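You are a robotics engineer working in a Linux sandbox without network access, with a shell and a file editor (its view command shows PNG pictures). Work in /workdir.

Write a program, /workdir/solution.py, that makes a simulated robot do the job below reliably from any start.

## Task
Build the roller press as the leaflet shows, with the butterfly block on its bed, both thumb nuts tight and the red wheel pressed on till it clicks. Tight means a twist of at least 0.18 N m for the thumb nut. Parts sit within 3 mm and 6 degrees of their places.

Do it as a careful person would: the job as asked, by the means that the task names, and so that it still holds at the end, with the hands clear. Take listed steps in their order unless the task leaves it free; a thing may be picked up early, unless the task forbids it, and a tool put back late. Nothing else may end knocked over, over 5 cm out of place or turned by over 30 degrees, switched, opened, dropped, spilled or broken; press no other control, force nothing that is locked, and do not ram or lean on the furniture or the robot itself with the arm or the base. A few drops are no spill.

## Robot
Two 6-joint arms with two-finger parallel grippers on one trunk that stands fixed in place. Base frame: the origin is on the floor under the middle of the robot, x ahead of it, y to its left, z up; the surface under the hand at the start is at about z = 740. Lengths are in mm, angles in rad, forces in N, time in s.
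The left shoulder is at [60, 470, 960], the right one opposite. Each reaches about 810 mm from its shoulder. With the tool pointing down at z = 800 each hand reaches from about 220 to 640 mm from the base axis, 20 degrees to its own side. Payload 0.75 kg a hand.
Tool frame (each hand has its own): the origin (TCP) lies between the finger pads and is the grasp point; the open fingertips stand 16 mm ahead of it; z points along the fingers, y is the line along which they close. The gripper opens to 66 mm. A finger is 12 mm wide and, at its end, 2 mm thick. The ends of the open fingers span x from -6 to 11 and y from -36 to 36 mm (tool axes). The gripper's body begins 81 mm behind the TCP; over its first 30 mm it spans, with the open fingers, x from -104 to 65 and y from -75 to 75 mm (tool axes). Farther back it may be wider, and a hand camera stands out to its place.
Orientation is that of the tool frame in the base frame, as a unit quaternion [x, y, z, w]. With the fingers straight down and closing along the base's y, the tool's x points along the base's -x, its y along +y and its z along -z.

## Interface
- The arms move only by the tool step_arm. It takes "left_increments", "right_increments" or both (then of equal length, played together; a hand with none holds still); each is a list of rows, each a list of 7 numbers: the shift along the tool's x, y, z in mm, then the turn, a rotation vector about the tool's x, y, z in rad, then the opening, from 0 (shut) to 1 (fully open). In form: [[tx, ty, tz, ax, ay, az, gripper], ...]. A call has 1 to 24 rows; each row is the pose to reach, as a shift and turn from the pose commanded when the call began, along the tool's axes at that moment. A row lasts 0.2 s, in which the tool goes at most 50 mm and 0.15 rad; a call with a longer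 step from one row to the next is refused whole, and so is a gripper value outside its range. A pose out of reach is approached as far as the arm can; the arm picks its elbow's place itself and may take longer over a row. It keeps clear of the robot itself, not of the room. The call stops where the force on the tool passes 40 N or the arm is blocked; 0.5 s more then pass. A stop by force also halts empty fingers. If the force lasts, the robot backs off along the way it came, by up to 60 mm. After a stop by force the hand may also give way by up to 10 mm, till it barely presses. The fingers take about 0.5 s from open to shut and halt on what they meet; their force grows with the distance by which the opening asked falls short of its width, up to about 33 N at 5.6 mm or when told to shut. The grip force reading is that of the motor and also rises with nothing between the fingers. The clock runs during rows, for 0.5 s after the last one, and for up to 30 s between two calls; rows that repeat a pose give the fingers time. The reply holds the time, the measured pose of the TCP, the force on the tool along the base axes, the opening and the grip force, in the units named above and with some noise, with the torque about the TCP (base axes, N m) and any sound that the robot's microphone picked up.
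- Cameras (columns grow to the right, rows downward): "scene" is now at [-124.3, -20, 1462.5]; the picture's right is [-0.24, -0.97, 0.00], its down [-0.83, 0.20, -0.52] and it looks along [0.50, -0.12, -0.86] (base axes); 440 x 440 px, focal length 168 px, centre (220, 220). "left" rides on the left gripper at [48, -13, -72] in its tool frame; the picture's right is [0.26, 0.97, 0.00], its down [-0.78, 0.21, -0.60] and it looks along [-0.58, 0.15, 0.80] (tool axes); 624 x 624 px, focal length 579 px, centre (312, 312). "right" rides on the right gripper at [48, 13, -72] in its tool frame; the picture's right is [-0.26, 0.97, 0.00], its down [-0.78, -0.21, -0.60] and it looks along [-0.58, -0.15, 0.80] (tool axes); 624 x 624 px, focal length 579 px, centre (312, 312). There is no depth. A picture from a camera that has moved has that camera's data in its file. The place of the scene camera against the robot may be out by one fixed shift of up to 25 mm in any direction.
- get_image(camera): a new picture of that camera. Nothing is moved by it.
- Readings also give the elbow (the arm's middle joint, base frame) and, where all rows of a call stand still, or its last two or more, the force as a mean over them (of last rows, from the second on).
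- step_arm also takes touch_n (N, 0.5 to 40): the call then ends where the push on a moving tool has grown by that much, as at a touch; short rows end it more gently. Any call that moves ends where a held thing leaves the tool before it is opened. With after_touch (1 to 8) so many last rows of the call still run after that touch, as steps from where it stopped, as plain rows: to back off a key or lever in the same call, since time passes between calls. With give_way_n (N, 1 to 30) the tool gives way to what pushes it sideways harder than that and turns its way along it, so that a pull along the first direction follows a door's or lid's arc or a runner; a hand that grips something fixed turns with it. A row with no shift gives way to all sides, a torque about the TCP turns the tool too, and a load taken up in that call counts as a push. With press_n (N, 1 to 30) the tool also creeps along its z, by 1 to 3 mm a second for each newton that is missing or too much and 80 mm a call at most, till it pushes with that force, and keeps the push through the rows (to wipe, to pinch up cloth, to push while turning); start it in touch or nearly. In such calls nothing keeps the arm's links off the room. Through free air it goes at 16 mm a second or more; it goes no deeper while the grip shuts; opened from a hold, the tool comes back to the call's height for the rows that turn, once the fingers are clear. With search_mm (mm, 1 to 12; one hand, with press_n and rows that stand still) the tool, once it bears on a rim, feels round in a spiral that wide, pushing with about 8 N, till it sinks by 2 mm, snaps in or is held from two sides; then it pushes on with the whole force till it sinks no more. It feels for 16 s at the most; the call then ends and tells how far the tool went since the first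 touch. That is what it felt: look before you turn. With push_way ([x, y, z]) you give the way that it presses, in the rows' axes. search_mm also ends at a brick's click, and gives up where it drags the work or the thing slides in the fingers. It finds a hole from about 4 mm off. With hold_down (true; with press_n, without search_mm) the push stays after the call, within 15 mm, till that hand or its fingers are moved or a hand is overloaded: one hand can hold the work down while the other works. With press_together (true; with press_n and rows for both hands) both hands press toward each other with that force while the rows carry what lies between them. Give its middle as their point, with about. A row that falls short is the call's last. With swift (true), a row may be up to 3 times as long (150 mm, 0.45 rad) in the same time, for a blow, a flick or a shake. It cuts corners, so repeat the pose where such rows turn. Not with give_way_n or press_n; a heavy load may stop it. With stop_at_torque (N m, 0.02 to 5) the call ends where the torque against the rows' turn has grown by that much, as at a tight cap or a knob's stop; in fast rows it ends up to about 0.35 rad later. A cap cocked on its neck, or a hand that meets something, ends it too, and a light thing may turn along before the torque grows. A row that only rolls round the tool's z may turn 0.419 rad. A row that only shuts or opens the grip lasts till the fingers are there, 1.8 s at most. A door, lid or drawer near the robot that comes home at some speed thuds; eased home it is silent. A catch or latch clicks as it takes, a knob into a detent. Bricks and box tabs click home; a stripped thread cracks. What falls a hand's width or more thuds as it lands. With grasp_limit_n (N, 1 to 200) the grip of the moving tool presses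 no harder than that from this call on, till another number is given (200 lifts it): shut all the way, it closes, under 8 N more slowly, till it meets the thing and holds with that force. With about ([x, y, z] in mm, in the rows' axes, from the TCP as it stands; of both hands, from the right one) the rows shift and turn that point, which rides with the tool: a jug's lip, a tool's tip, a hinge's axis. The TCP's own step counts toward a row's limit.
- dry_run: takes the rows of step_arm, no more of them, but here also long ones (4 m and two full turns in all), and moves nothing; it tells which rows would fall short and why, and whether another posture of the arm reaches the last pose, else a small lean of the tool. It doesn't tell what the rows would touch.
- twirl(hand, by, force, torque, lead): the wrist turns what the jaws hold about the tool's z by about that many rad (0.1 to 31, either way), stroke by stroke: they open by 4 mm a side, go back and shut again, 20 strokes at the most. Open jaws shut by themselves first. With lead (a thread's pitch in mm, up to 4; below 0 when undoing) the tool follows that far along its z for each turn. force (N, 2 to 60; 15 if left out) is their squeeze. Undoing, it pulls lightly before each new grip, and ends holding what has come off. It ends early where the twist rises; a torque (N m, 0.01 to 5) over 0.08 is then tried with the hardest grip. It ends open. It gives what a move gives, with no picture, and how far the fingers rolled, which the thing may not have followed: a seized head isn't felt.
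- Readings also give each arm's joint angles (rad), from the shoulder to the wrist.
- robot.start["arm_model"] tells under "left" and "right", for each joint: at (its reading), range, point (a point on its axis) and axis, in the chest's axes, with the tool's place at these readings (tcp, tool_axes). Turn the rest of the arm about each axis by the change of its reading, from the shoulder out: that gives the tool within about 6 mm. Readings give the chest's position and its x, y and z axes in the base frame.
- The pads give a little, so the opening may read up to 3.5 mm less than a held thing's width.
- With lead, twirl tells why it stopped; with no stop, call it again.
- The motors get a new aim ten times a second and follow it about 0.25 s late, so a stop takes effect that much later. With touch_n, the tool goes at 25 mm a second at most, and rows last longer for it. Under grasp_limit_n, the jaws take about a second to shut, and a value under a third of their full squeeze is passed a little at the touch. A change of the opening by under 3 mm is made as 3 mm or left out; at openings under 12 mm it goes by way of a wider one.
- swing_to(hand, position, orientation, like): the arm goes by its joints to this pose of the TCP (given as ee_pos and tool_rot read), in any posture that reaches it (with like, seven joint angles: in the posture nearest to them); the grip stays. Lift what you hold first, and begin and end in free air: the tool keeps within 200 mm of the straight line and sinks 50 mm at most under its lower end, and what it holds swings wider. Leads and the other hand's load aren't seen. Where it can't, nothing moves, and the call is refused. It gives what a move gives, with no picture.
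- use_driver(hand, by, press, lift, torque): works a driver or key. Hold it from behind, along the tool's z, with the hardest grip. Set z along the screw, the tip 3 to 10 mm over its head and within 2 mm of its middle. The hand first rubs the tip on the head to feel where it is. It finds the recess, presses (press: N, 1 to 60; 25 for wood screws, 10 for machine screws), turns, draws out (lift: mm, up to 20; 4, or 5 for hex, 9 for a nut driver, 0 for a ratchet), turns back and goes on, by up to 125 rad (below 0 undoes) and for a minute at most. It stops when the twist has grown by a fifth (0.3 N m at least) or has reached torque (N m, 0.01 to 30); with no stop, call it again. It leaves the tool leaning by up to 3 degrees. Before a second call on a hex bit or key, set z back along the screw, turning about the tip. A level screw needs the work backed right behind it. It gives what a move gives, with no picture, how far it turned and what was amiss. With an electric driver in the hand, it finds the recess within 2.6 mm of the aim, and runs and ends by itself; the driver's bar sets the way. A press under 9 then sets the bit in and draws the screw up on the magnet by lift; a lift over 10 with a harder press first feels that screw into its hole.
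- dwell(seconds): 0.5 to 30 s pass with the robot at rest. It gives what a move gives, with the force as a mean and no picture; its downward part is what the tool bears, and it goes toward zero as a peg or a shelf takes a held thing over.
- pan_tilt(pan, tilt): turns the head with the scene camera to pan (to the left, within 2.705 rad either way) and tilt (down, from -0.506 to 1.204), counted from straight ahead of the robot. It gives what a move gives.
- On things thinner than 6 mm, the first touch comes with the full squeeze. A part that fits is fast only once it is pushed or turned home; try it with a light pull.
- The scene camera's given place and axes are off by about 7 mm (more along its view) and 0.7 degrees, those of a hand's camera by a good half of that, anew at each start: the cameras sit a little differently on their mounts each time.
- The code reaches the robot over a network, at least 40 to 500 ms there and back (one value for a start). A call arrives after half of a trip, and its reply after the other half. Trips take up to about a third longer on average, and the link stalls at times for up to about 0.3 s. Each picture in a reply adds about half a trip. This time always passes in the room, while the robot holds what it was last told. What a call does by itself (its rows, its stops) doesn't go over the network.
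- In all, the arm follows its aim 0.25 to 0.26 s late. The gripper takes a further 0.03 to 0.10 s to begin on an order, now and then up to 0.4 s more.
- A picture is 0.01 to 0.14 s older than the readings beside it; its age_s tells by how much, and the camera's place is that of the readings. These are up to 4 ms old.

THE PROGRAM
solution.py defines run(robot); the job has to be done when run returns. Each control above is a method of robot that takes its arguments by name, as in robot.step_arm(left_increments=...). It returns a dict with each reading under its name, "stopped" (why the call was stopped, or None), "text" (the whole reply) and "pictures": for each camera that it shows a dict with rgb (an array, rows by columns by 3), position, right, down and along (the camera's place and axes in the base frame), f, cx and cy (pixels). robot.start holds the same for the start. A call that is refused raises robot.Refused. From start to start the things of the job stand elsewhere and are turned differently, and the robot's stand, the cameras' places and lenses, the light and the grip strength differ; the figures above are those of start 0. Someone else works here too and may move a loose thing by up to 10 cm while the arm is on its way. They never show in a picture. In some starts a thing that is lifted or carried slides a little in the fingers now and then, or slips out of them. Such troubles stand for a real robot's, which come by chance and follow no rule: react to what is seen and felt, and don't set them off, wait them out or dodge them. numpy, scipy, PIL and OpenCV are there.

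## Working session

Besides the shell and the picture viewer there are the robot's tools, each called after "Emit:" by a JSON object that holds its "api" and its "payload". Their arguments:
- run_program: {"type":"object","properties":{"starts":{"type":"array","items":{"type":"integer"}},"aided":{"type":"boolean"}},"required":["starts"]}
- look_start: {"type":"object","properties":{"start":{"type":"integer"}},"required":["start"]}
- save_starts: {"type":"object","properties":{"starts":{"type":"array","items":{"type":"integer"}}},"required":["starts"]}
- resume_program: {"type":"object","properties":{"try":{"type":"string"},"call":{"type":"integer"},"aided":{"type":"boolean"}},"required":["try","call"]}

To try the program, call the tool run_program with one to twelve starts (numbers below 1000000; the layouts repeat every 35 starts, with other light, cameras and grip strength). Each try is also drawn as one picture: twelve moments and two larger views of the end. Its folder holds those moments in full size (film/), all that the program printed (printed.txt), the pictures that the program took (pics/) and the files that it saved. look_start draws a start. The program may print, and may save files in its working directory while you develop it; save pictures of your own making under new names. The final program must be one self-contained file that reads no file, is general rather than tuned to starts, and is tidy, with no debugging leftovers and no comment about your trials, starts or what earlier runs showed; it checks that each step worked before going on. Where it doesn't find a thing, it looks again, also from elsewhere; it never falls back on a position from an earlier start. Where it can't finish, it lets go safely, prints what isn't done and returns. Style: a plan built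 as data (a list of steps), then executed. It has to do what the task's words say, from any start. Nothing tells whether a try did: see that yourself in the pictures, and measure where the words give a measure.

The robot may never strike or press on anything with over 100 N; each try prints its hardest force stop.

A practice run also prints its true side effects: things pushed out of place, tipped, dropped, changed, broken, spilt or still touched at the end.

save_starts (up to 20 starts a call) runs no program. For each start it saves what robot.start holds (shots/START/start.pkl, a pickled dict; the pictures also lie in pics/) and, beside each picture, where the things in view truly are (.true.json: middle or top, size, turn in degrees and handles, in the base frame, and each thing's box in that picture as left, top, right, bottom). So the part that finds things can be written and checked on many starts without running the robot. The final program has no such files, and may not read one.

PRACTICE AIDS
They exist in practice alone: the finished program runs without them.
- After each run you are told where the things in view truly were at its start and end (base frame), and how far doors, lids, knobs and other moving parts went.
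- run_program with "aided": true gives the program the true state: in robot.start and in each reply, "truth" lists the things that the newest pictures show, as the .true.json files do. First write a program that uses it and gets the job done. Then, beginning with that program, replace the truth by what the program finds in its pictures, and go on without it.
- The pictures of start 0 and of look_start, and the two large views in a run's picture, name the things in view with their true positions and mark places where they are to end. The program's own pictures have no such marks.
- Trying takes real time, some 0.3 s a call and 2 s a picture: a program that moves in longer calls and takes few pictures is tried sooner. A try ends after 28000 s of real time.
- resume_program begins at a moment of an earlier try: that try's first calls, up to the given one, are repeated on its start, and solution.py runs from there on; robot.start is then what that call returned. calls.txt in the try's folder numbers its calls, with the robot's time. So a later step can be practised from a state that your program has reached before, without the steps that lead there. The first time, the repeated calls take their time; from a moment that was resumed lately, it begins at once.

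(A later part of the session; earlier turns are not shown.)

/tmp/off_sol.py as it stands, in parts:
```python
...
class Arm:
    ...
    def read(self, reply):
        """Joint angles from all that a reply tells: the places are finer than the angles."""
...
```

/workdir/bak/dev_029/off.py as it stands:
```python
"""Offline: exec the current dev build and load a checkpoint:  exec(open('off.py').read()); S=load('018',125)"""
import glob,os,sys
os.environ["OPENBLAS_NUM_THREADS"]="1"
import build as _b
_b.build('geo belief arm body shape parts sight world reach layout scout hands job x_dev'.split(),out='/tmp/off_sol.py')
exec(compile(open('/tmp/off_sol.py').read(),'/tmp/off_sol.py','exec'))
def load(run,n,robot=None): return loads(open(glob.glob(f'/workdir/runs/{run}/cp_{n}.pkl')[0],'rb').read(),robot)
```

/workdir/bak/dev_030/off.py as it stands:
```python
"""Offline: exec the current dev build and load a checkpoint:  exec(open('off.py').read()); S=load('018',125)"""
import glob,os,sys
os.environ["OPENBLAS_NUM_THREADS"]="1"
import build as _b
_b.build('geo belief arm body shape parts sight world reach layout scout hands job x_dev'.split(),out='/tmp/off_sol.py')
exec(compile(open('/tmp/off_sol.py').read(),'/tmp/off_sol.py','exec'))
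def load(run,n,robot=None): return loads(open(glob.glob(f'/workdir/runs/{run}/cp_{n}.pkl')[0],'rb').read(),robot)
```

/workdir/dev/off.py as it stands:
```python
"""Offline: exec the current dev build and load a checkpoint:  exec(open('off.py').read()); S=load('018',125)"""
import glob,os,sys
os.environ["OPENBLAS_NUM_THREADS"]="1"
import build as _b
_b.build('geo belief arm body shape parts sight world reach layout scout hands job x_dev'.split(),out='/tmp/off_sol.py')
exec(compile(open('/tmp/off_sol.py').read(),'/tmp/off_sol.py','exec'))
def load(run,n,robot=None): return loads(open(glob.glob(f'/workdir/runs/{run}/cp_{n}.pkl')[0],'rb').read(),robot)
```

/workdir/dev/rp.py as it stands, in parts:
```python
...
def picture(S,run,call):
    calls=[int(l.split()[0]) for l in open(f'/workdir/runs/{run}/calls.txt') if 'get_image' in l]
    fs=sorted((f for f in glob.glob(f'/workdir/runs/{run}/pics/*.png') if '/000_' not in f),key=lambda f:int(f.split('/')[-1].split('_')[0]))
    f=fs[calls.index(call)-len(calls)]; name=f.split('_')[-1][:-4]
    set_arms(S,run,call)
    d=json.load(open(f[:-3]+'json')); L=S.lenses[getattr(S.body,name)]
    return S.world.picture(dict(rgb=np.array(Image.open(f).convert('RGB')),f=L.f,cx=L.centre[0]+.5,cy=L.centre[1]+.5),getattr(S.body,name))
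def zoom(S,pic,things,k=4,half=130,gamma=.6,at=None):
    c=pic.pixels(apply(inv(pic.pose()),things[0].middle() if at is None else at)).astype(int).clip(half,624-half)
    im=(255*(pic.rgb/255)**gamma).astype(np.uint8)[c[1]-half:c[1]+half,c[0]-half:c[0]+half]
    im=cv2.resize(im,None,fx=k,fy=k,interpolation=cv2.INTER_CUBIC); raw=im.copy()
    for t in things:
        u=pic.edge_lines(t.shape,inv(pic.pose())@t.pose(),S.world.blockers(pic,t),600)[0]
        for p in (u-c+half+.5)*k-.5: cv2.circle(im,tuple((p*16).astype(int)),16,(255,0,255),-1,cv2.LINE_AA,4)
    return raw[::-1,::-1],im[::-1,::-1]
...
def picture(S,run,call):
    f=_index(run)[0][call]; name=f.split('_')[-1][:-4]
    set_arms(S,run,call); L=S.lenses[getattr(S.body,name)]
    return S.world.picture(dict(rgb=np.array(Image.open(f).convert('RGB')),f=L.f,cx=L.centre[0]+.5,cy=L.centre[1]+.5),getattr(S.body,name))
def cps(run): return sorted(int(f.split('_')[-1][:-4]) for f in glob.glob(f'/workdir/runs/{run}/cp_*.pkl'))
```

```bash
cd /workdir/dev && cat rp.py x_dev.py; cat sh.py
```

```text
"""Offline replay: exec(open('rp.py').read()); S=load(run,n); pic=picture(S,run,call)"""
exec(open('off.py').read())
import json
def set_arms(S,run,call):
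    m=np.loadtxt(f'/workdir/runs/{run}/motors.txt')
    for a in S.body.arms:
        r=m[(m[:,0]<call)&(m[:,1]==(a.name=='left'))][-1]; a.q,a.aim,a.width=r[2:8],r[8:14],r[26]
def picture(S,run,call):
    calls=[int(l.split()[0]) for l in open(f'/workdir/runs/{run}/calls.txt') if 'get_image' in l]
    fs=sorted((f for f in glob.glob(f'/workdir/runs/{run}/pics/*.png') if '/000_' not in f),key=lambda f:int(f.split('/')[-1].split('_')[0]))
    f=fs[calls.index(call)-len(calls)]; name=f.split('_')[-1][:-4]
    set_arms(S,run,call)
    d=json.load(open(f[:-3]+'json')); L=S.lenses[getattr(S.body,name)]
    return S.world.picture(dict(rgb=np.array(Image.open(f).convert('RGB')),f=L.f,cx=L.centre[0]+.5,cy=L.centre[1]+.5),getattr(S.body,name))
def zoom(S,pic,things,k=4,half=130,gamma=.6,at=None):
    c=pic.pixels(apply(inv(pic.pose()),things[0].middle() if at is None else at)).astype(int).clip(half,624-half)
    im=(255*(pic.rgb/255)**gamma).astype(np.uint8)[c[1]-half:c[1]+half,c[0]-half:c[0]+half]
    im=cv2.resize(im,None,fx=k,fy=k,interpolation=cv2.INTER_CUBIC); raw=im.copy()
    for t in things:
        u=pic.edge_lines(t.shape,inv(pic.pose())@t.pose(),S.world.blockers(pic,t),600)[0]
        for p in (u-c+half+.5)*k-.5: cv2.circle(im,tuple((p*16).astype(int)),16,(255,0,255),-1,cv2.LINE_AA,4)
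    return raw[::-1,::-1],im[::-1,::-1]
import functools as _ft
@_ft.cache
def _index(run):
    calls=[(int(l.split()[0])) for l in open(f'/workdir/runs/{run}/calls.txt') if 'get_image' in l]
    fs=sorted((f for f in glob.glob(f'/workdir/runs/{run}/pics/*.png') if '/000_' not in f),key=lambda f:int(f.split('/')[-1].split('_')[0]))
    return dict(zip(calls[::-1],fs[::-1])),np.loadtxt(f'/workdir/runs/{run}/motors.txt')
def set_arms(S,run,call):
    m=_index(run)[1]
    for a in S.body.arms:
        r=m[(m[:,0]<call)&(m[:,1]==(a.name=='left'))]
        if len(r): r=r[-1]; a.q,a.aim,a.width=r[2:8],r[8:14],r[26]
def picture(S,run,call):
    f=_index(run)[0][call]; name=f.split('_')[-1][:-4]
    set_arms(S,run,call); L=S.lenses[getattr(S.body,name)]
    return S.world.picture(dict(rgb=np.array(Image.open(f).convert('RGB')),f=L.f,cx=L.centre[0]+.5,cy=L.centre[1]+.5),getattr(S.body,name))
def cps(run): return sorted(int(f.split('_')[-1][:-4]) for f in glob.glob(f'/workdir/runs/{run}/cp_*.pkl'))
import os, re, sys, time, pickle, io, base64, zlib, traceback
from PIL import Image
np.set_printoptions(precision=2, suppress=True, linewidth=200)
cv2.setNumThreads(1)
G_ = globals()
def _names():
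    out = {}
    for k, v in list(G_.items()):
        if isinstance(v, (Kind, Solid)) or (isinstance(v, type) and v.__module__ == Kind.__module__): out[id(v)] = k
        if isinstance(v, Kind): out[id(v.shape)] = k + '.shape'
    return out
def dumps(obj, robot):
    N = _names(); N[id(robot)] = 'ROBOT'; f = io.BytesIO(); p = pickle.Pickler(f)
    p.persistent_id = lambda o: N.get(id(o))
    class P(pickle.Pickler):
        def persistent_id(self, o): return N.get(id(o))
    P(f).dump(obj); return f.getvalue()
def loads(b, robot):
    class U(pickle.Unpickler):
        def persistent_load(self, k): return robot if k == 'ROBOT' else eval(k, G_)
    return U(io.BytesIO(b)).load()
class Spy:
    """Counts calls and logs them."""
    def __init__(self, robot, n=0):
        self.r, self.n, self.start, self.Refused, self.truth, self.clock = robot, n, robot.start, robot.Refused, robot.start.get('truth'), 0
        self.f, self.seen = open('log.txt', 'w'), set()
    def log(self, *a): print(f'[{self.n} {self.clock:.0f}]', *a, file=self.f, flush=True)
    def __getattr__(self, name):
        def call(**k):
            self.n += 1
            r = getattr(self.r, name)(**k)
            self.clock = r.get('clock', self.clock)
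            if name == 'get_image': self.truth = r.get('truth')
            odd = [l for l in r['text'].split('\n') if l.strip() and not l.startswith(('left_', 'right_', 'chest', 'head', 'clock')) and 'joints allow' not in l]
            if name != 'get_image' and (r.get('stopped') or [l for l in odd if re.sub(r'[-\d.]+', '', l) not in self.seen or re.search('click|thud|crack|reach|left the', l)] or name == 'twirl'):
                self.log(name, {a: b for a, b in k.items() if name == 'twirl'}, 'STOP:' + str(r['stopped']) if r.get('stopped') else '', '|'.join(odd))
                self.seen |= {re.sub(r'[-\d.]+', '', l) for l in odd}
            return r
        return call
def overlay(w, pic, name, things=None):
    im = cv2.resize(pic.rgb, None, fx=1.5, fy=1.5, interpolation=cv2.INTER_CUBIC)
    for t in things or [t for t in w.real() if t.kind is not BOARD]:
        u = pic.edge_lines(t.shape, inv(pic.pose()) @ t.pose(), w.blockers(pic, t), 400)[0]
        for p in (u + .5) * 1.5 - .5: cv2.circle(im, tuple((p * 16).astype(int)), 12, (255, 0, 255), -1, cv2.LINE_AA, 4)
    Image.fromarray(im if pic.eye.name == 'scene' else im[::-1, ::-1]).save(name + '.jpg', quality=88)
def say(*a): SPY.log(*a)
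def ypr(T): return Rotation.from_matrix(T[:3, :3]).as_euler('xyz', True)
def six(T): return np.r_[T[:3, 3], ypr(T)].round(1)
def spy_on(cls, name, after=None, before=None):
    f = getattr(cls, name)
    def g(self, *a, **k):
        if before: before(self, *a, **k)
        r = f(self, *a, **k)
        if after: after(self, r, *a, **k)
        return r
    setattr(cls, name, g)
def begin(robot, make):
    global SPY, JOB
    if 'STATE' in G_:
        SPY = Spy(robot, STATE_N); JOB = loads(open(STATE, 'rb').read(), SPY)
    else:
        SPY = Spy(robot); JOB = make(SPY)
    return JOB
def checkpoint(tag):
    open(f'cp_{SPY.n}.pkl', 'wb').write(dumps(JOB, SPY)); say('CHECKPOINT', tag, f'cpu {time.process_time():.0f}')
import sys,glob
from PIL import Image,ImageDraw
# sh.py RUN cols size n1 n2 ... (or last:N)
run,cols,size=sys.argv[1],int(sys.argv[2]),int(sys.argv[3])
f=sorted(glob.glob(f'/workdir/runs/{run}/o*.jpg'));sel=[]
for a in sys.argv[4:]:
    if a.startswith('last:'): sel+=f[-int(a[5:]):]
    elif '-' in a: lo,hi=map(int,a.split('-'));sel+=[p for p in f if lo<=int(p[-8:-4])<=hi]
    else: sel+=[p for p in f if int(p[-8:-4])==int(a)]
W=Image.new('RGB',(cols*size,(len(sel)+cols-1)//cols*size))
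for i,p in enumerate(sel):
    m=Image.open(p).resize((size,size),Image.LANCZOS);ImageDraw.Draw(m).text((3,3),p[-8:-4],fill=(255,255,0));W.paste(m,(i%cols*size,i//cols*size))
W.save('/tmp/a.png')
```

```bash
cd /workdir/dev && cat sight.py; cat shape.py | head -130
```

```text
from parts import *
from belief import *


def ramp(x, none, full):
    return np.clip((x - none) / (full - none), 0, 1)


def glare(v):
    return np.maximum(ramp(v, 1.3, 1.5), ramp(v, 1.03, 1.15) * ramp(v / v.max(), 0.8, 0.9))


PAINTS = {
    "green": lambda r, b, v: ramp(r, -0.08, -0.25) * ramp(b, 0.25, 0.1),
    "teal": lambda r, b, v: ramp(r, -0.15, -0.4) * ramp(b, -0.3, -0.15) * ramp(b, 0.45, 0.3),
    "gold": lambda r, b, v: np.maximum(ramp(b, -0.35, -0.6) * ramp(r, 0.8, 0.55), 0.85 * glare(v)),
    "blue": lambda r, b, v: ramp(b, 0.1, 0.25) * ramp(r, -0.05, -0.2),
    "red": lambda r, b, v: ramp(r, 0.35, 0.6),
    "warm": lambda r, b, v: ramp(r - b, 0, 0.15) * ramp(r, -0.2, -0.1),
    "white": lambda r, b, v: ramp(v, 0.25, 0.55) * ramp(abs(r - b - 0.2), 0.6, 0.3) * ramp(r, -0.2, -0.1),
    "paper": lambda r, b, v: ramp(v, 0.6, 1.1) * ramp(abs(r - b - 0.1), 0.35, 0.15),
    "steel": lambda r, b, v: ramp(np.hypot(r, b), 0.5, 0.25),
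    "grey": lambda r, b, v: ramp(r - b, 0.24, 0.12) * ramp(v, 0.3, 0.55) * ramp(r, -0.3, -0.15),
    "dark": lambda r, b, v: (0.45 + 0.55 * ramp(v, 0.95, 0.65)) * ramp(v, 1.2, 1) * ramp(np.hypot(r, b), 0.45, 0.25),
    "black": lambda r, b, v: (0.3 * ramp(v, 0.7, 0.45) + 0.7 * ramp(v, 0.95, 0.78)) * ramp(np.hypot(r, b), 0.5, 0.3),
}


class Picture:
    """One picture, and the fitting of shapes to its edges. Poses here are in the camera's frame."""

    def __init__(self, data, eye, covers):
        self.rgb, self.eye, self.q, self.covers = data["rgb"], eye, eye.q, covers
        self.f, self.centre = data["f"], np.array([data["cx"], data["cy"]]) - 0.5
        self.size = np.array(self.rgb.shape[1::-1])
        self.tones = cv2.GaussianBlur(16 * np.sqrt(self.rgb.astype(np.float32) + 8), (0, 0), 0.7)
        self._maps = {}

    def pose(self):
        return self.eye.camera(self.q)

    def pixels(self, points):
        return points[..., :2] / np.maximum(points[..., 2:], 1) * self.f + self.centre

    def paint(self, name):
        """How well each pixel matches a paint."""
        if name not in self._maps:
            red, green, blue = cv2.GaussianBlur(self.rgb.astype(np.float32) + 6, (0, 0), 1).transpose(2, 0, 1)
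            self._maps[name] = PAINTS[name](np.log(red / green), np.log(blue / green), green / np.percentile(green, 70))
        return self._maps[name]

    def slopes(self):
        """How clearly an edge runs across each of eight directions at each pixel."""
        if "slopes" not in self._maps:
            gx, gy = cv2.Sobel(self.tones, -1, 1, 0) / 8, cv2.Sobel(self.tones, -1, 0, 1) / 8
            xx, xy, yy = (cv2.GaussianBlur((a * b).sum(2), (0, 0), 0.8) for a, b in ((gx, gx), (gx, gy), (gy, gy)))
            total = np.sqrt(xx + yy)
            sharp = np.maximum(total - 0.7 * cv2.GaussianBlur(total, (0, 0), 3) - 0.4, 0)
            clear = sharp / (sharp + 2)
            self._maps["slopes"] = [clear * ((xx * c * c + 2 * xy * c * s + yy * s * s) / (xx + yy + 1e-3)) ** 4
                                    for c, s in circle(1, n=16)[:8].astype(np.float32)]
        return self._maps["slopes"]

    def shows(self, points, blockers):
        """Which points lie within the picture with nothing in front of them."""
        u = self.pixels(points)
        clear = (points[:, 2] > 15) & (u > 3).all(1) & (u < self.size - 4).all(1)
        for solid, T, grow in blockers:
            middle = apply(T, solid.middle)
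            along = np.clip(points @ middle / (points * points).sum(1), 0, 1)
            k = np.flatnonzero(clear & (np.linalg.norm(along[:, None] * points - middle, axis=1) < solid.radius + grow))
            if len(k):
                back = inv(T)
                clear[k] = ~solid.hides(back[:3, 3], apply(back, points[k]), grow)
        return clear

    def edge_lines(self, shape, T, blockers, most=400):
        """For the edge points in view: pixel, normal, weight, and how the pose moves them along the normal."""
        k, outline = shape.edges_from(inv(T)[:3, 3])
        total = len(k)
        keep = np.flatnonzero(self.shows(apply(T, shape.points[k]), blockers))
        share = len(keep) / max(total, 1)
        keep = keep[np.unique(np.linspace(0, len(keep) - 1, min(most, len(keep))).astype(int))]
        k, P = k[keep], apply(T, shape.points[k[keep]])
        u = self.pixels(P)
        t = unit(self.pixels(P + 0.05 * shape.along[k] @ T[:3, :3].T) - u + 1e-12)
        n = np.c_[-t[:, 1], t[:, 0]]
        g = self.f / P[:, 2:] * np.c_[n, -(n * P[:, :2]).sum(1) / P[:, 2]] @ T[:3, :3]
        J = np.c_[g, np.cross(shape.points[k], g)]
        if shape.spin is not None:
            J[:, 3 + shape.spin] = 0
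        return u, n, np.where(outline[keep], 1, 0.5), J, share

    def peaks(self, u, n, reach):
        """The sharpest edges that cross each normal within reach: their offsets and how clear they are."""
        s = np.arange(-reach - 3, reach + 3.1, 0.5)
        lines = u[:, None] + s[:, None] * n[:, None]
        across = []
        for side in (-2, -1, 0, 1, 2):
            at = (lines + side * (n[:, None, ::-1] * (1, -1))).astype(np.float32)
            across.append(cv2.remap(self.tones, at[..., 0], at[..., 1], cv2.INTER_LINEAR, borderMode=cv2.BORDER_REPLICATE))
        change = np.array(across)[:, :, 4:] - np.array(across)[:, :, :-4]
        slope = np.linalg.norm(change.mean(0), axis=2) / 2
        steady = 2 * slope / (np.linalg.norm(change, axis=3).mean(0) + 0.3)
        before, here, after = slope[:, 3:-5], slope[:, 4:-4], slope[:, 5:-3]
        sharp = np.maximum(here - 0.7 * np.minimum(slope[:, :-8], slope[:, 8:]), 0) * steady[:, 4:-4] ** 2
        clear = np.where((here >= before) & (here > after), sharp ** 2 / (sharp ** 2 + 6), 0)
        offset = s[6:-6] + 0.25 * (before - after) / np.minimum(before - 2 * here + after, -1e-6)
        best = np.argsort(-clear, axis=1)[:, :int(2 + reach / 3)]
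        clear = np.take_along_axis(clear, best, 1)
        return np.where(clear > 0, np.take_along_axis(offset, best, 1), 0), clear

    def fit(self, shape, start, cov, blockers, guess=None, known=False):
        """The pose near start, within the doubt cov, at which the shape's edges lie best on the picture's.

        The paint counts for little if it is known what the thing is."""
        stiff, root = inv(cov), np.linalg.cholesky(cov)
        rng = np.random.default_rng(0)
        T = start if guess is None else guess
        for wide in (1, 0.25, 0, 0):
            u, n, weight, J, share = self.edge_lines(shape, T, blockers, 150 if wide else 400)
            if len(u) < 15:
                return None
            home = untwist(inv(T) @ start)
            blur = wide * np.percentile(np.linalg.norm(J @ root, axis=1), 80)
            if wide and blur < 0.6:
                continue
            offset, clear = self.peaks(u, n, min(int(2.5 * blur + 2.5), 60))
            worth = weight[:, None] * clear * min(1, 60 / weight.sum())
            tries = np.zeros((1, 6))
            if wide:
                tries = np.vstack([tries, wide * rng.normal(size=(500, 6)) * rng.uniform(0.3, 1.4, (500, 1)) @ root.T])
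            for sigma, keep in zip(np.geomspace(max(blur / 2.5, 0.9), 0.7, 6), (40, 40, 20, 20, 10, 10)):
                miss = offset - (tries @ J.T)[..., None]
                near = worth * np.exp(-0.5 * np.minimum((miss / sigma) ** 2, 50))
                score = near.max(2).sum(1) - 0.25 * ((tries - home) @ stiff * (tries - home)).sum(1)
                top = np.argsort(-score)[:keep]
                nearest = near[top].argmax(2)[..., None]
                w = np.take_along_axis(near[top], nearest, 2)[..., 0] / (0.7 * sigma) ** 2
                miss = np.take_along_axis(miss[top], nearest, 2)[..., 0]
                information = J.T * w[:, None] @ J
                pull = (w * miss) @ J
                step = np.linalg.solve(information + stiff, (pull + (home - tries[top]) @ stiff)[..., None])[..., 0]
                tries = tries[top] + step
            T = T @ twist(tries[0])
        moved = untwist(inv(start) @ T)
        hit = (clear * np.exp(-0.5 * (offset - J @ tries[0][:, None]) ** 2 / 0.9 ** 2)).max(1)
        overall, across = hit @ weight / weight.sum(), weight * (circle(1, n=12)[:6] @ n.T) ** 4
        edges = np.sqrt(overall * ((across @ hit + 4 * overall) / (across.sum(1) + 4)).min())
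        return Fit(T, information[0], pull[0] + information[0] @ (moved - step[0]), edges,
                   max(self.paint_match(shape, T, blockers), 0.7 * known), share, moved @ stiff @ moved)

    def paint_match(self, shape, T, blockers):
        k = shape.spots_from(inv(T)[:3, 3])
        k = k[self.shows(apply(T, shape.spots[k]), blockers)]
        x, y = self.pixels(apply(T, shape.spots[k])).round().astype(int).T
        shares = [(self.paint(name)[y, x][shape.paint[k] == name]) for name in set(shape.paint[k])]
        weights = [np.sqrt(len(share)) for share in shares]
        return np.average([share.mean() for share in shares], weights=weights) if shares else 0.5

    def scan(self, shape, poses, odds, count=5):
        """Slides the shape over the picture near each pose; gives the best few with their scores."""
        radius = shape.radius * self.f / apply(poses[0], shape.middle)[2]
        cell = max(1, round(2 ** (round(2 * np.log2(radius / 18)) / 2)))
        reach, names = int(0.8 * radius / cell) + 2, sorted(set(shape.paint) - {""})
        maps = self._coarse(cell, names)
        edges, spots = (np.array(k) for k in zip(*(shape.glance(eye) for eye in inv(poses)[:, :3, 3])))
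        turned = lambda points: points @ poses[:, :3, :3].transpose(0, 2, 1) + poses[:, None, :3, 3]
        u = self.pixels(turned(shape.points[edges]))
        t = self.pixels(turned(shape.points[edges] + 0.1 * shape.along[edges])) - u
        layer = np.round(np.arctan2(t[..., 0], -t[..., 1]) / (np.pi / 8)).astype(int) % 8
        windows = np.lib.stride_tricks.sliding_window_view(maps, (2 * reach + 1,) * 2, axis=(1, 2))

        def mean(layers, at):
            x, y = np.moveaxis(np.clip(((at + 0.5) // cell).astype(int) + 48 - reach, 0, windows.shape[1] - 1), -1, 0)
            return sum(windows[layers[:, i], y[:, i], x[:, i]] for i in range(layers.shape[1])) / layers.shape[1]

        paint = mean(8 + np.searchsorted(names, shape.paint[spots]), self.pixels(turned(shape.spots[spots])))
        scores = (mean(layer, u) * paint ** 2).reshape(len(poses), -1) * np.c_[odds]
        found = []
        for i in np.argsort(-scores.max(1))[:40]:
            y, x = np.divmod(scores[i].argmax(), 2 * reach + 1)
            depth = apply(poses[i], shape.middle)[2]
            T = shifted(poses[i], np.array([x - reach, y - reach, 0]) * cell * depth / self.f)
            if len(found) < count and all(shape_gap(shape, T, other) > 0.22 for _, other in found):
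                found.append((scores[i].max(), T))
        return found

    def covered(self):
        """Where the robot fills the picture."""
        if "covered" not in self._maps:
            mask = np.zeros(self.rgb.shape[:2], np.uint8)
            for solid, T, _ in self.covers:
                for piece in solid.pieces:
                    points = apply(T, piece)
                    if (points[:, 2] > 5).all():
                        cv2.fillConvexPoly(mask, cv2.convexHull(self.pixels(points).astype(np.int32)), 1)
            self._maps["covered"] = cv2.dilate(mask, np.ones((9, 9))) > 0
        return self._maps["covered"]

    def _coarse(self, cell, names):
        layers = []
        for name in [*range(8), *names]:
            if (name, cell) not in self._maps:
                painted = isinstance(name, str)
                fine = self.paint(name) if painted else cv2.dilate(self.slopes()[name], np.ones((cell | 1, cell | 1)))
                unseen = 0.6 if painted else 0.15
                fine = np.where(self.covered(), np.float32(unseen), fine)
                small = cv2.resize(fine, None, fx=1 / cell, fy=1 / cell, interpolation=cv2.INTER_AREA)
                self._maps[name, cell] = np.pad(cv2.GaussianBlur(small, (0, 0), 0.8), 48, constant_values=unseen)
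            layers.append(self._maps[name, cell])
        return np.array(layers)

    def blobs(self, name, radius, wanted):
        """The middles of patches of a paint, of about this radius in pixels."""
        paint = cv2.resize(self.paint(name) * ~self.covered(), None, fx=0.25, fy=0.25, interpolation=cv2.INTER_AREA)
        busy = cv2.resize(np.max(self.slopes(), axis=0), paint.shape[::-1], interpolation=cv2.INTER_AREA)
        full = cv2.GaussianBlur(paint, (0, 0), radius / 10)
        heat = full * cv2.GaussianBlur(busy * cv2.dilate(paint, np.ones((3, 3))), (0, 0), radius / 7) * (full > 0.2)
        while heat.max() > 0.004:
            y, x = np.unravel_index(heat.argmax(), heat.shape)
            cv2.circle(heat, (int(x), int(y)), int(radius / 4) + 1, 0, -1)
            ray = np.r_[(np.array([x, y]) * 4 + 1.5 - self.centre) / self.f, 1]
            if wanted(ray):
                yield ray


def shape_gap(shape, A, B):
    """How unlike two poses of a shape are, in radii."""
    step = untwist(inv(A) @ B)
    turn = np.linalg.norm(step[3:])
    if shape.spin is not None:
        turn = np.linalg.norm(A[:3, shape.spin] - B[:3, shape.spin])
    return turn + np.linalg.norm(apply(A, shape.middle) - apply(B, shape.middle)) / shape.radius


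class Fit:
    """A pose fitted to a picture: how sure it is, and how well edges and paint bear it out."""

    def __init__(self, T, information, pull, edges, paint, share, surprise):
        self.T, self.information, self.pull = T, information, pull
        self.edges, self.paint, self.share, self.surprise = edges, paint, share, surprise
        self.quality = edges * min(1, paint / 0.8)
        self.good = self.quality > 0.45 and surprise < 40
        self.verdict = self.quality - 0.4 if surprise < 40 else -0.3
from geo import *


class Solid:
    """A union of convex pieces."""

    def __init__(self, pieces, step=12.0):
        self.pieces, self.corners = pieces, np.vstack(pieces)
        self.hulls = [ConvexHull(piece) for piece in pieces]
        planes = [np.unique(hull.equations.round(6), axis=0) for hull in self.hulls]
        self.first = np.cumsum([0] + [len(p) for p in planes[:-1]])
        self.planes = np.vstack(planes)
        self.low, self.high = self.corners.min(0), self.corners.max(0)
        self.middle = (self.low + self.high) / 2
        self.radius = np.linalg.norm(self.corners - self.middle, axis=1).max()
        edges = []
        for piece, hull in zip(pieces, self.hulls):
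            for i, around in enumerate(hull.neighbors):
                for k, j in enumerate(around):
                    n1, n2 = hull.equations[[i, j], :3]
                    if j > i and n1 @ n2 < 0.9999:
                        edges.append((*piece[np.delete(hull.simplices[i], k)], n1, n2))
        self.edges = self._sample(edges, step)
        probes = np.vstack([self.corners, self.edges[:, 0]])
        self.probes = probes[np.unique((probes / step).round(), axis=0, return_index=True)[1]]

    @staticmethod
    def _sample(edges, step):
        """Points along the edges, each with the edge's direction and the normals of its two faces."""
        rows = []
        for a, b, n1, n2 in edges:
            length = np.linalg.norm(b - a)
            count = int(length / step + 0.7)
            rows += [(a + (b - a) * (k + 0.5) / count, (b - a) / length, n1, n2) for k in range(count)]
        return np.array(rows)

    def nearest(self, points, limit):
        """How near the nearest of the points comes, or limit if that is less."""
        points = points[((points > self.low - limit) & (points < self.high + limit)).all(1)]
        return min(self.distance(points).min(), limit) if len(points) else limit

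    def distance(self, points):
        """How far points lie outside (a lower bound); below zero inside."""
        d = points @ self.planes[:, :3].T + self.planes[:, 3]
        return np.maximum.reduceat(d, self.first, axis=1).min(1)

    def hides(self, eye, points, grow=-0.03):
        """Which of the sight lines from the eye to the points pass through the solid."""
        start = self.planes[:, :3] @ eye + self.planes[:, 3] - grow
        rate = (points - eye) @ self.planes[:, :3].T
        t = -start / np.where(abs(rate) < 1e-9, 1e-9, rate)
        enter = np.maximum.reduceat(np.where(rate < 0, t, -np.inf), self.first, axis=1)
        leave = np.minimum.reduceat(np.where(rate >= 0, t, np.inf), self.first, axis=1)
        return (np.maximum(enter, 0) < np.minimum(leave, 1)).any(1)

    def skin(self, count):
        """Points strewn evenly over the surface, with their normals and the numbers of their pieces."""
        rng = np.random.default_rng(0)
        faces = np.vstack([piece[hull.simplices] for piece, hull in zip(self.pieces, self.hulls)])
        normals = np.vstack([hull.equations[:, :3] for hull in self.hulls])
        owner = np.concatenate([[i] * len(hull.simplices) for i, hull in enumerate(self.hulls)])
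        area = np.linalg.norm(np.cross(faces[:, 1] - faces[:, 0], faces[:, 2] - faces[:, 0]), axis=1)
        k = np.searchsorted(np.cumsum(area), (np.arange(count) + 0.5) / count * area.sum())
        k = rng.permutation(k)
        points = (faces[k] * rng.dirichlet((1, 1, 1), count)[:, :, None]).sum(1)
        outer = self.distance(points + 0.1 * normals[k]) > 0.05
        return points[outer], normals[k][outer], owner[k][outer]


class Shape(Solid):
    """A solid with what a camera can see of it: points along its edges, and spots of its paints."""

    def __init__(self, pieces, paints, marks=(), step=2.0, spin=None):
        super().__init__(pieces, step)
        self.spin = spin
        rows = self.edges
        turn = np.radians(np.arange(5, 360, 10))[:, None, None]
        ring = rows[:, 0] + 0.05 * (np.cos(turn) * rows[:, 2] + np.sin(turn) * np.cross(rows[:, 1], rows[:, 2]))
        filled = np.mean([self.distance(points) < 1e-4 for points in ring], axis=0)
        smooth = (rows[:, 2] * rows[:, 3]).sum(1) > 0.9
        rows = rows[np.where(smooth, filled < 0.52, (abs(filled - 0.5) > 0.07) & (filled < 0.93))]
        rows = rows[np.unique((rows[:, 0] / (0.3 * step)).round(), axis=0, return_index=True)[1]]
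        solid = len(rows)
        for line, normal, _ in marks:
            flat = [(a, b, normal, -np.array(normal)) for a, b in zip(line, np.roll(line, 1, axis=0))]
            rows = np.vstack([rows, self._sample(flat, step)])
        self.drawn = np.arange(len(rows)) >= solid
        self.points, self.along, self.n1, self.n2 = rows.transpose(1, 0, 2)
        self.smooth = (self.n1 * self.n2).sum(1) > 0.9
        self.spots, self.facing, owner = self.skin(600)
        self.paint = np.array(paints, dtype=object)[np.minimum(owner, len(paints) - 1)]
        for line, normal, paint in marks:
            across = np.flatnonzero(np.array(normal) == 0)
            outline = line[:, across].astype(np.float32)
            inside = [cv2.pointPolygonTest(outline, tuple(spot[across]), False) > 0 for spot in self.spots]
            self.paint[inside & (self.facing @ normal > 0.9)] = paint
        self._views = {}

    def edges_from(self, eye):
        """The edge points that show from the eye, and for each whether it lies on the outline."""
        f1, f2 = ((eye - self.points) * self.n1).sum(1), ((eye - self.points) * self.n2).sum(1)
        k = np.flatnonzero(np.where(self.smooth, f1 * f2 < 0, (f1 > 0) | ((f2 > 0) & ~self.drawn)))
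        k = k[~self.hides(eye, self.points[k])]
        return k, f1[k] * f2[k] < 0

    def spots_from(self, eye):
        slant = (unit(eye - self.spots) * self.facing).sum(1)
        k = np.flatnonzero((slant > np.linspace(0.1, 0.9, len(slant))) & (self.paint != ""))
        return k[~self.hides(eye, self.spots[k])]

    def glance(self, eye):
        """A few edge points and spots that show from about there; kept for the next time."""
        key = tuple(np.round(unit(eye - self.middle) * 7))
        if key not in self._views:
            edges, outline = self.edges_from(eye)
            order = np.argsort(np.random.default_rng(0).random(len(edges)) * np.where(outline, 0.4, 1))
            self._views[key] = np.resize(edges[order], 80), np.resize(self.spots_from(eye), 30)
        return self._views[key]
```

```bash
cd /workdir/dev && grep -n "STEP\|take \|TROUBLE\|exam\|FORGET" ../runs/030_start35/log.txt | sed -n 1,60p | cut -c1-150
```

```text
1:[54 134] FORGET drive roller 623.7 138.6 753.3
4:[87 198] take right base lean 10 w 13.5 553.0 -71.7 742.0 -0.0 0.0 178.7
5:[91 220]   exam base e83 p99 s35 u4 553.1 -71.4 742.0 -0.0 0.0 178.7
13:[125 282] STEP 0 cheek
14:[125 282] take left cheek lean 30 w 56 606.0 200.6 745.5 0.1 -0.3 89.7
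15:[128 300]   exam cheek e83 p98 s63 u3 605.4 200.8 746.0 0.0 -0.3 89.7
38:[160 345] STEP 1 cheek
39:[160 345] take left cheek lean 59 w 14 606.6 266.5 744.4 0.6 -0.2 89.6
40:[164 354]   exam cheek e89 p100 s56 u2 600.8 267.4 743.8 4.2 -0.1 92.9
63:[195 400] STEP 2 bearing
64:[195 400] take left bearing lean 10 w 21 383.4 155.1 739.6 -17.3 6.8 26.9
65:[199 413]   exam bearing e71 p79 s100 u0 383.2 163.4 745.5 0.7 -0.3 27.2
66:[199 413] TROUBLE the bearing lies otherwise than it seemed
67:[200 415] STEP 2 bearing
68:[200 415] take left bearing lean 1 w 21 383.2 163.4 745.5 0.7 -0.3 27.2
69:[203 425]   exam bearing e67 p79 s100 u12 383.4 163.3 745.2 -0.1 0.1 27.3
75:[220 454]   exam bearing e70 p93 s100 u1 328.2 78.2 739.4 0.9 0.6 0.0
76:[220 454] take right bearing lean 21 w 21 328.2 78.2 739.4 0.9 0.6 0.0
77:[226 474]   exam bearing e76 p91 s100 u7 328.4 78.5 739.0 0.5 0.1 0.0
100:[256 516] STEP 3 bearing
101:[256 516] take left bearing lean 45 w 21 362.7 292.5 764.8 -174.7 0.1 40.9
102:[260 532]   exam bearing e71 p80 s100 u2 363.7 289.8 764.7 179.6 0.8 41.0
108:[277 563]   exam bearing e58 p94 s100 u1 326.8 247.5 752.0 90.0 0.5 0.0
109:[277 563] take left bearing lean 50 w 21 326.8 247.5 752.0 90.0 0.5 0.0
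110:[284 587]   exam bearing e54 p92 s100 u4 326.8 240.7 760.6 176.1 -0.3 -178.9
111:[284 587] TROUBLE the bearing lies otherwise than it seemed
112:[285 589] STEP 3 bearing
113:[285 589] take left bearing lean 46 w 21 326.8 240.7 760.6 176.1 -0.3 -178.9
114:[289 605]   exam bearing e64 p82 s100 u1 325.8 247.6 753.0 89.8 0.3 0.9
115:[289 605] TROUBLE the bearing lies otherwise than it seemed
116:[290 607] STEP 3 bearing
117:[290 607] take left bearing lean 40 w 21 325.8 247.6 753.0 89.8 0.3 0.9
118:[294 620]   exam bearing e72 p87 s100 u1 327.4 230.9 752.1 91.6 1.0 -179.9
119:[294 620] TROUBLE the bearing lies otherwise than it seemed
120:[295 622] STEP 3 bearing
121:[295 622] take left bearing lean 42 w 21 327.4 230.9 752.1 91.6 1.0 -179.9
122:[299 633]   exam bearing e62 p96 s100 u15 327.7 229.6 753.5 91.3 0.6 -179.9
128:[310 652] TROUBLE the bearing has slid in the fingers
129:[311 654] STEP 3 bearing
132:[321 672]   exam bearing e75 p81 s100 u0 327.1 118.4 739.3 0.9 0.3 140.0
133:[321 672] take right bearing lean 29 w 21 327.1 118.4 739.3 0.9 0.3 140.0
134:[325 685]   exam bearing e68 p93 s100 u2 327.3 118.7 739.4 0.7 0.2 139.9
159:[355 728] STEP 4 drive roller
160:[355 728] take left drive roller lean 0 w 30 509.7 216.0 761.3 0.0 -0.4 -90.5
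161:[358 747]   exam drive roller e73 p100 s58 u4 509.8 215.9 761.1 0.0 -0.4 -90.5
190:[398 805] STEP 5 bed rest
191:[398 805] take left bed rest lean 22 w 12 576.5 103.8 746.9 -3.1 1.9 88.5
192:[403 821]   exam bed rest e67 p100 s100 u2 574.5 106.4 745.5 -0.6 -2.3 89.5
193:[403 821] TROUBLE a pose is out of reach
195:[408 829] STEP 5 bed rest
196:[408 829] take left bed rest lean 38 w 12 574.5 106.4 745.5 -0.6 -2.3 89.5
197:[412 840]   exam bed rest e55 p100 s79 u16 574.2 103.1 745.8 -0.3 0.6 89.4
203:[429 867]   exam bed rest e58 p100 s68 u0 327.4 59.7 739.3 -0.2 0.8 79.9
204:[429 867] take right bed rest lean 9 w 12 327.4 59.7 739.3 -0.2 0.8 79.9
205:[434 880]   exam bed rest e60 p99 s96 u5 327.5 60.7 739.7 -0.0 0.7 80.1
228:[464 918] STEP 6 bed rest
229:[464 918] take left bed rest lean 54 w 40 633.5 104.0 746.0 -4.2 1.3 88.2
230:[468 930]   exam bed rest e59 p98 s100 u2 629.3 105.7 745.6 -0.5 -0.2 89.6
236:[487 966]   exam bed rest e68 p97 s100 u0 346.4 38.4 739.3 0.1 0.2 -0.1
237:[487 966] take right bed rest lean 10 w 12 346.4 38.4 739.3 0.1 0.2 -0.1
```

```bash
cd /workdir/dev && cat > /tmp/t.py <<'E'
exec(open('rp.py').read())
run='030_start35'
S=load(run,cps(run)[0])
print(cps(run))
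# crops around the bearing in calls 260,277,284,289,294,299,321,325
import json
out=[]
P={260:(363.7,289.8,755),277:(326.8,240,752),284:(326.8,240,752),289:(326.8,240,752),294:(326.8,240,752),299:(326.8,240,752),321:(327,118,750),325:(327,118,750)}
S=load(run,256)
for c,at in P.items():
    pic=picture(S,run,c)
    raw,_=zoom(S,pic,[],k=3,half=70,at=np.array(at,float))
    out.append(raw)
Image.fromarray(np.vstack([np.hstack(out[:4]),np.hstack(out[4:])])).save('/tmp/a.png')
E
python3 - < /tmp/t.py; grep -o "^[0-9]* \|('bearing[^)]*)" ../runs/030_start35/truth.txt | head -0; awk '$1>=255 && $1<=330' ../runs/030_start35/truth.txt | python3 -c "
import sys,ast
for l in sys.stdin:
    n,r=l.split(' ',1); print(n,[t for t in ast.literal_eval(r) if 'bearing' in t[0]])"
```

```text
[125, 160, 195, 256, 355, 398, 464, 549, 629, 664, 673, 715, 722, 757, 764, 797, 803, 836, 862, 974, 997, 1136, 1159, 1227, 1244, 1294]
255 [('brass bearing', [391.0, -36.0, 786.0], -99.0, 0), ('brass bearing', [360.0, 295.0, 756.0], 41.0, 0)]
256 [('brass bearing', [391.0, -36.0, 786.0], -99.0, 0), ('brass bearing', [360.0, 295.0, 756.0], 41.0, 0)]
262 [('brass bearing', [391.0, -36.0, 786.0], -99.0, 0), ('brass bearing', [360.0, 295.0, 756.0], 41.0, 0)]
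267 [('brass bearing', [391.0, -36.0, 786.0], -99.0, 0), ('brass bearing', [360.0, 295.0, 778.0], 41.0, 0)]
271 [('brass bearing', [391.0, -36.0, 786.0], -99.0, 0), ('brass bearing', [325.0, 244.0, 775.0], -179.0, 90)]
301 [('brass bearing', [391.0, -36.0, 786.0], -99.0, 0), ('brass bearing', [324.0, 242.0, 753.0], -179.0, 90)]
306 [('brass bearing', [391.0, -36.0, 786.0], -99.0, 0), ('brass bearing', [324.0, 242.0, 774.0], -179.0, 90)]
310 [('brass bearing', [391.0, -36.0, 786.0], -99.0, 0), ('brass bearing', [325.0, 73.0, 766.0], -2.0, 13)]
315 [('brass bearing', [391.0, -36.0, 786.0], -99.0, 0), ('brass bearing', [325.0, 124.0, 771.0], -40.0, 0)]
327 [('brass bearing', [391.0, -36.0, 786.0], -99.0, 0), ('brass bearing', [326.0, 123.0, 750.0], -40.0, 0)]
```

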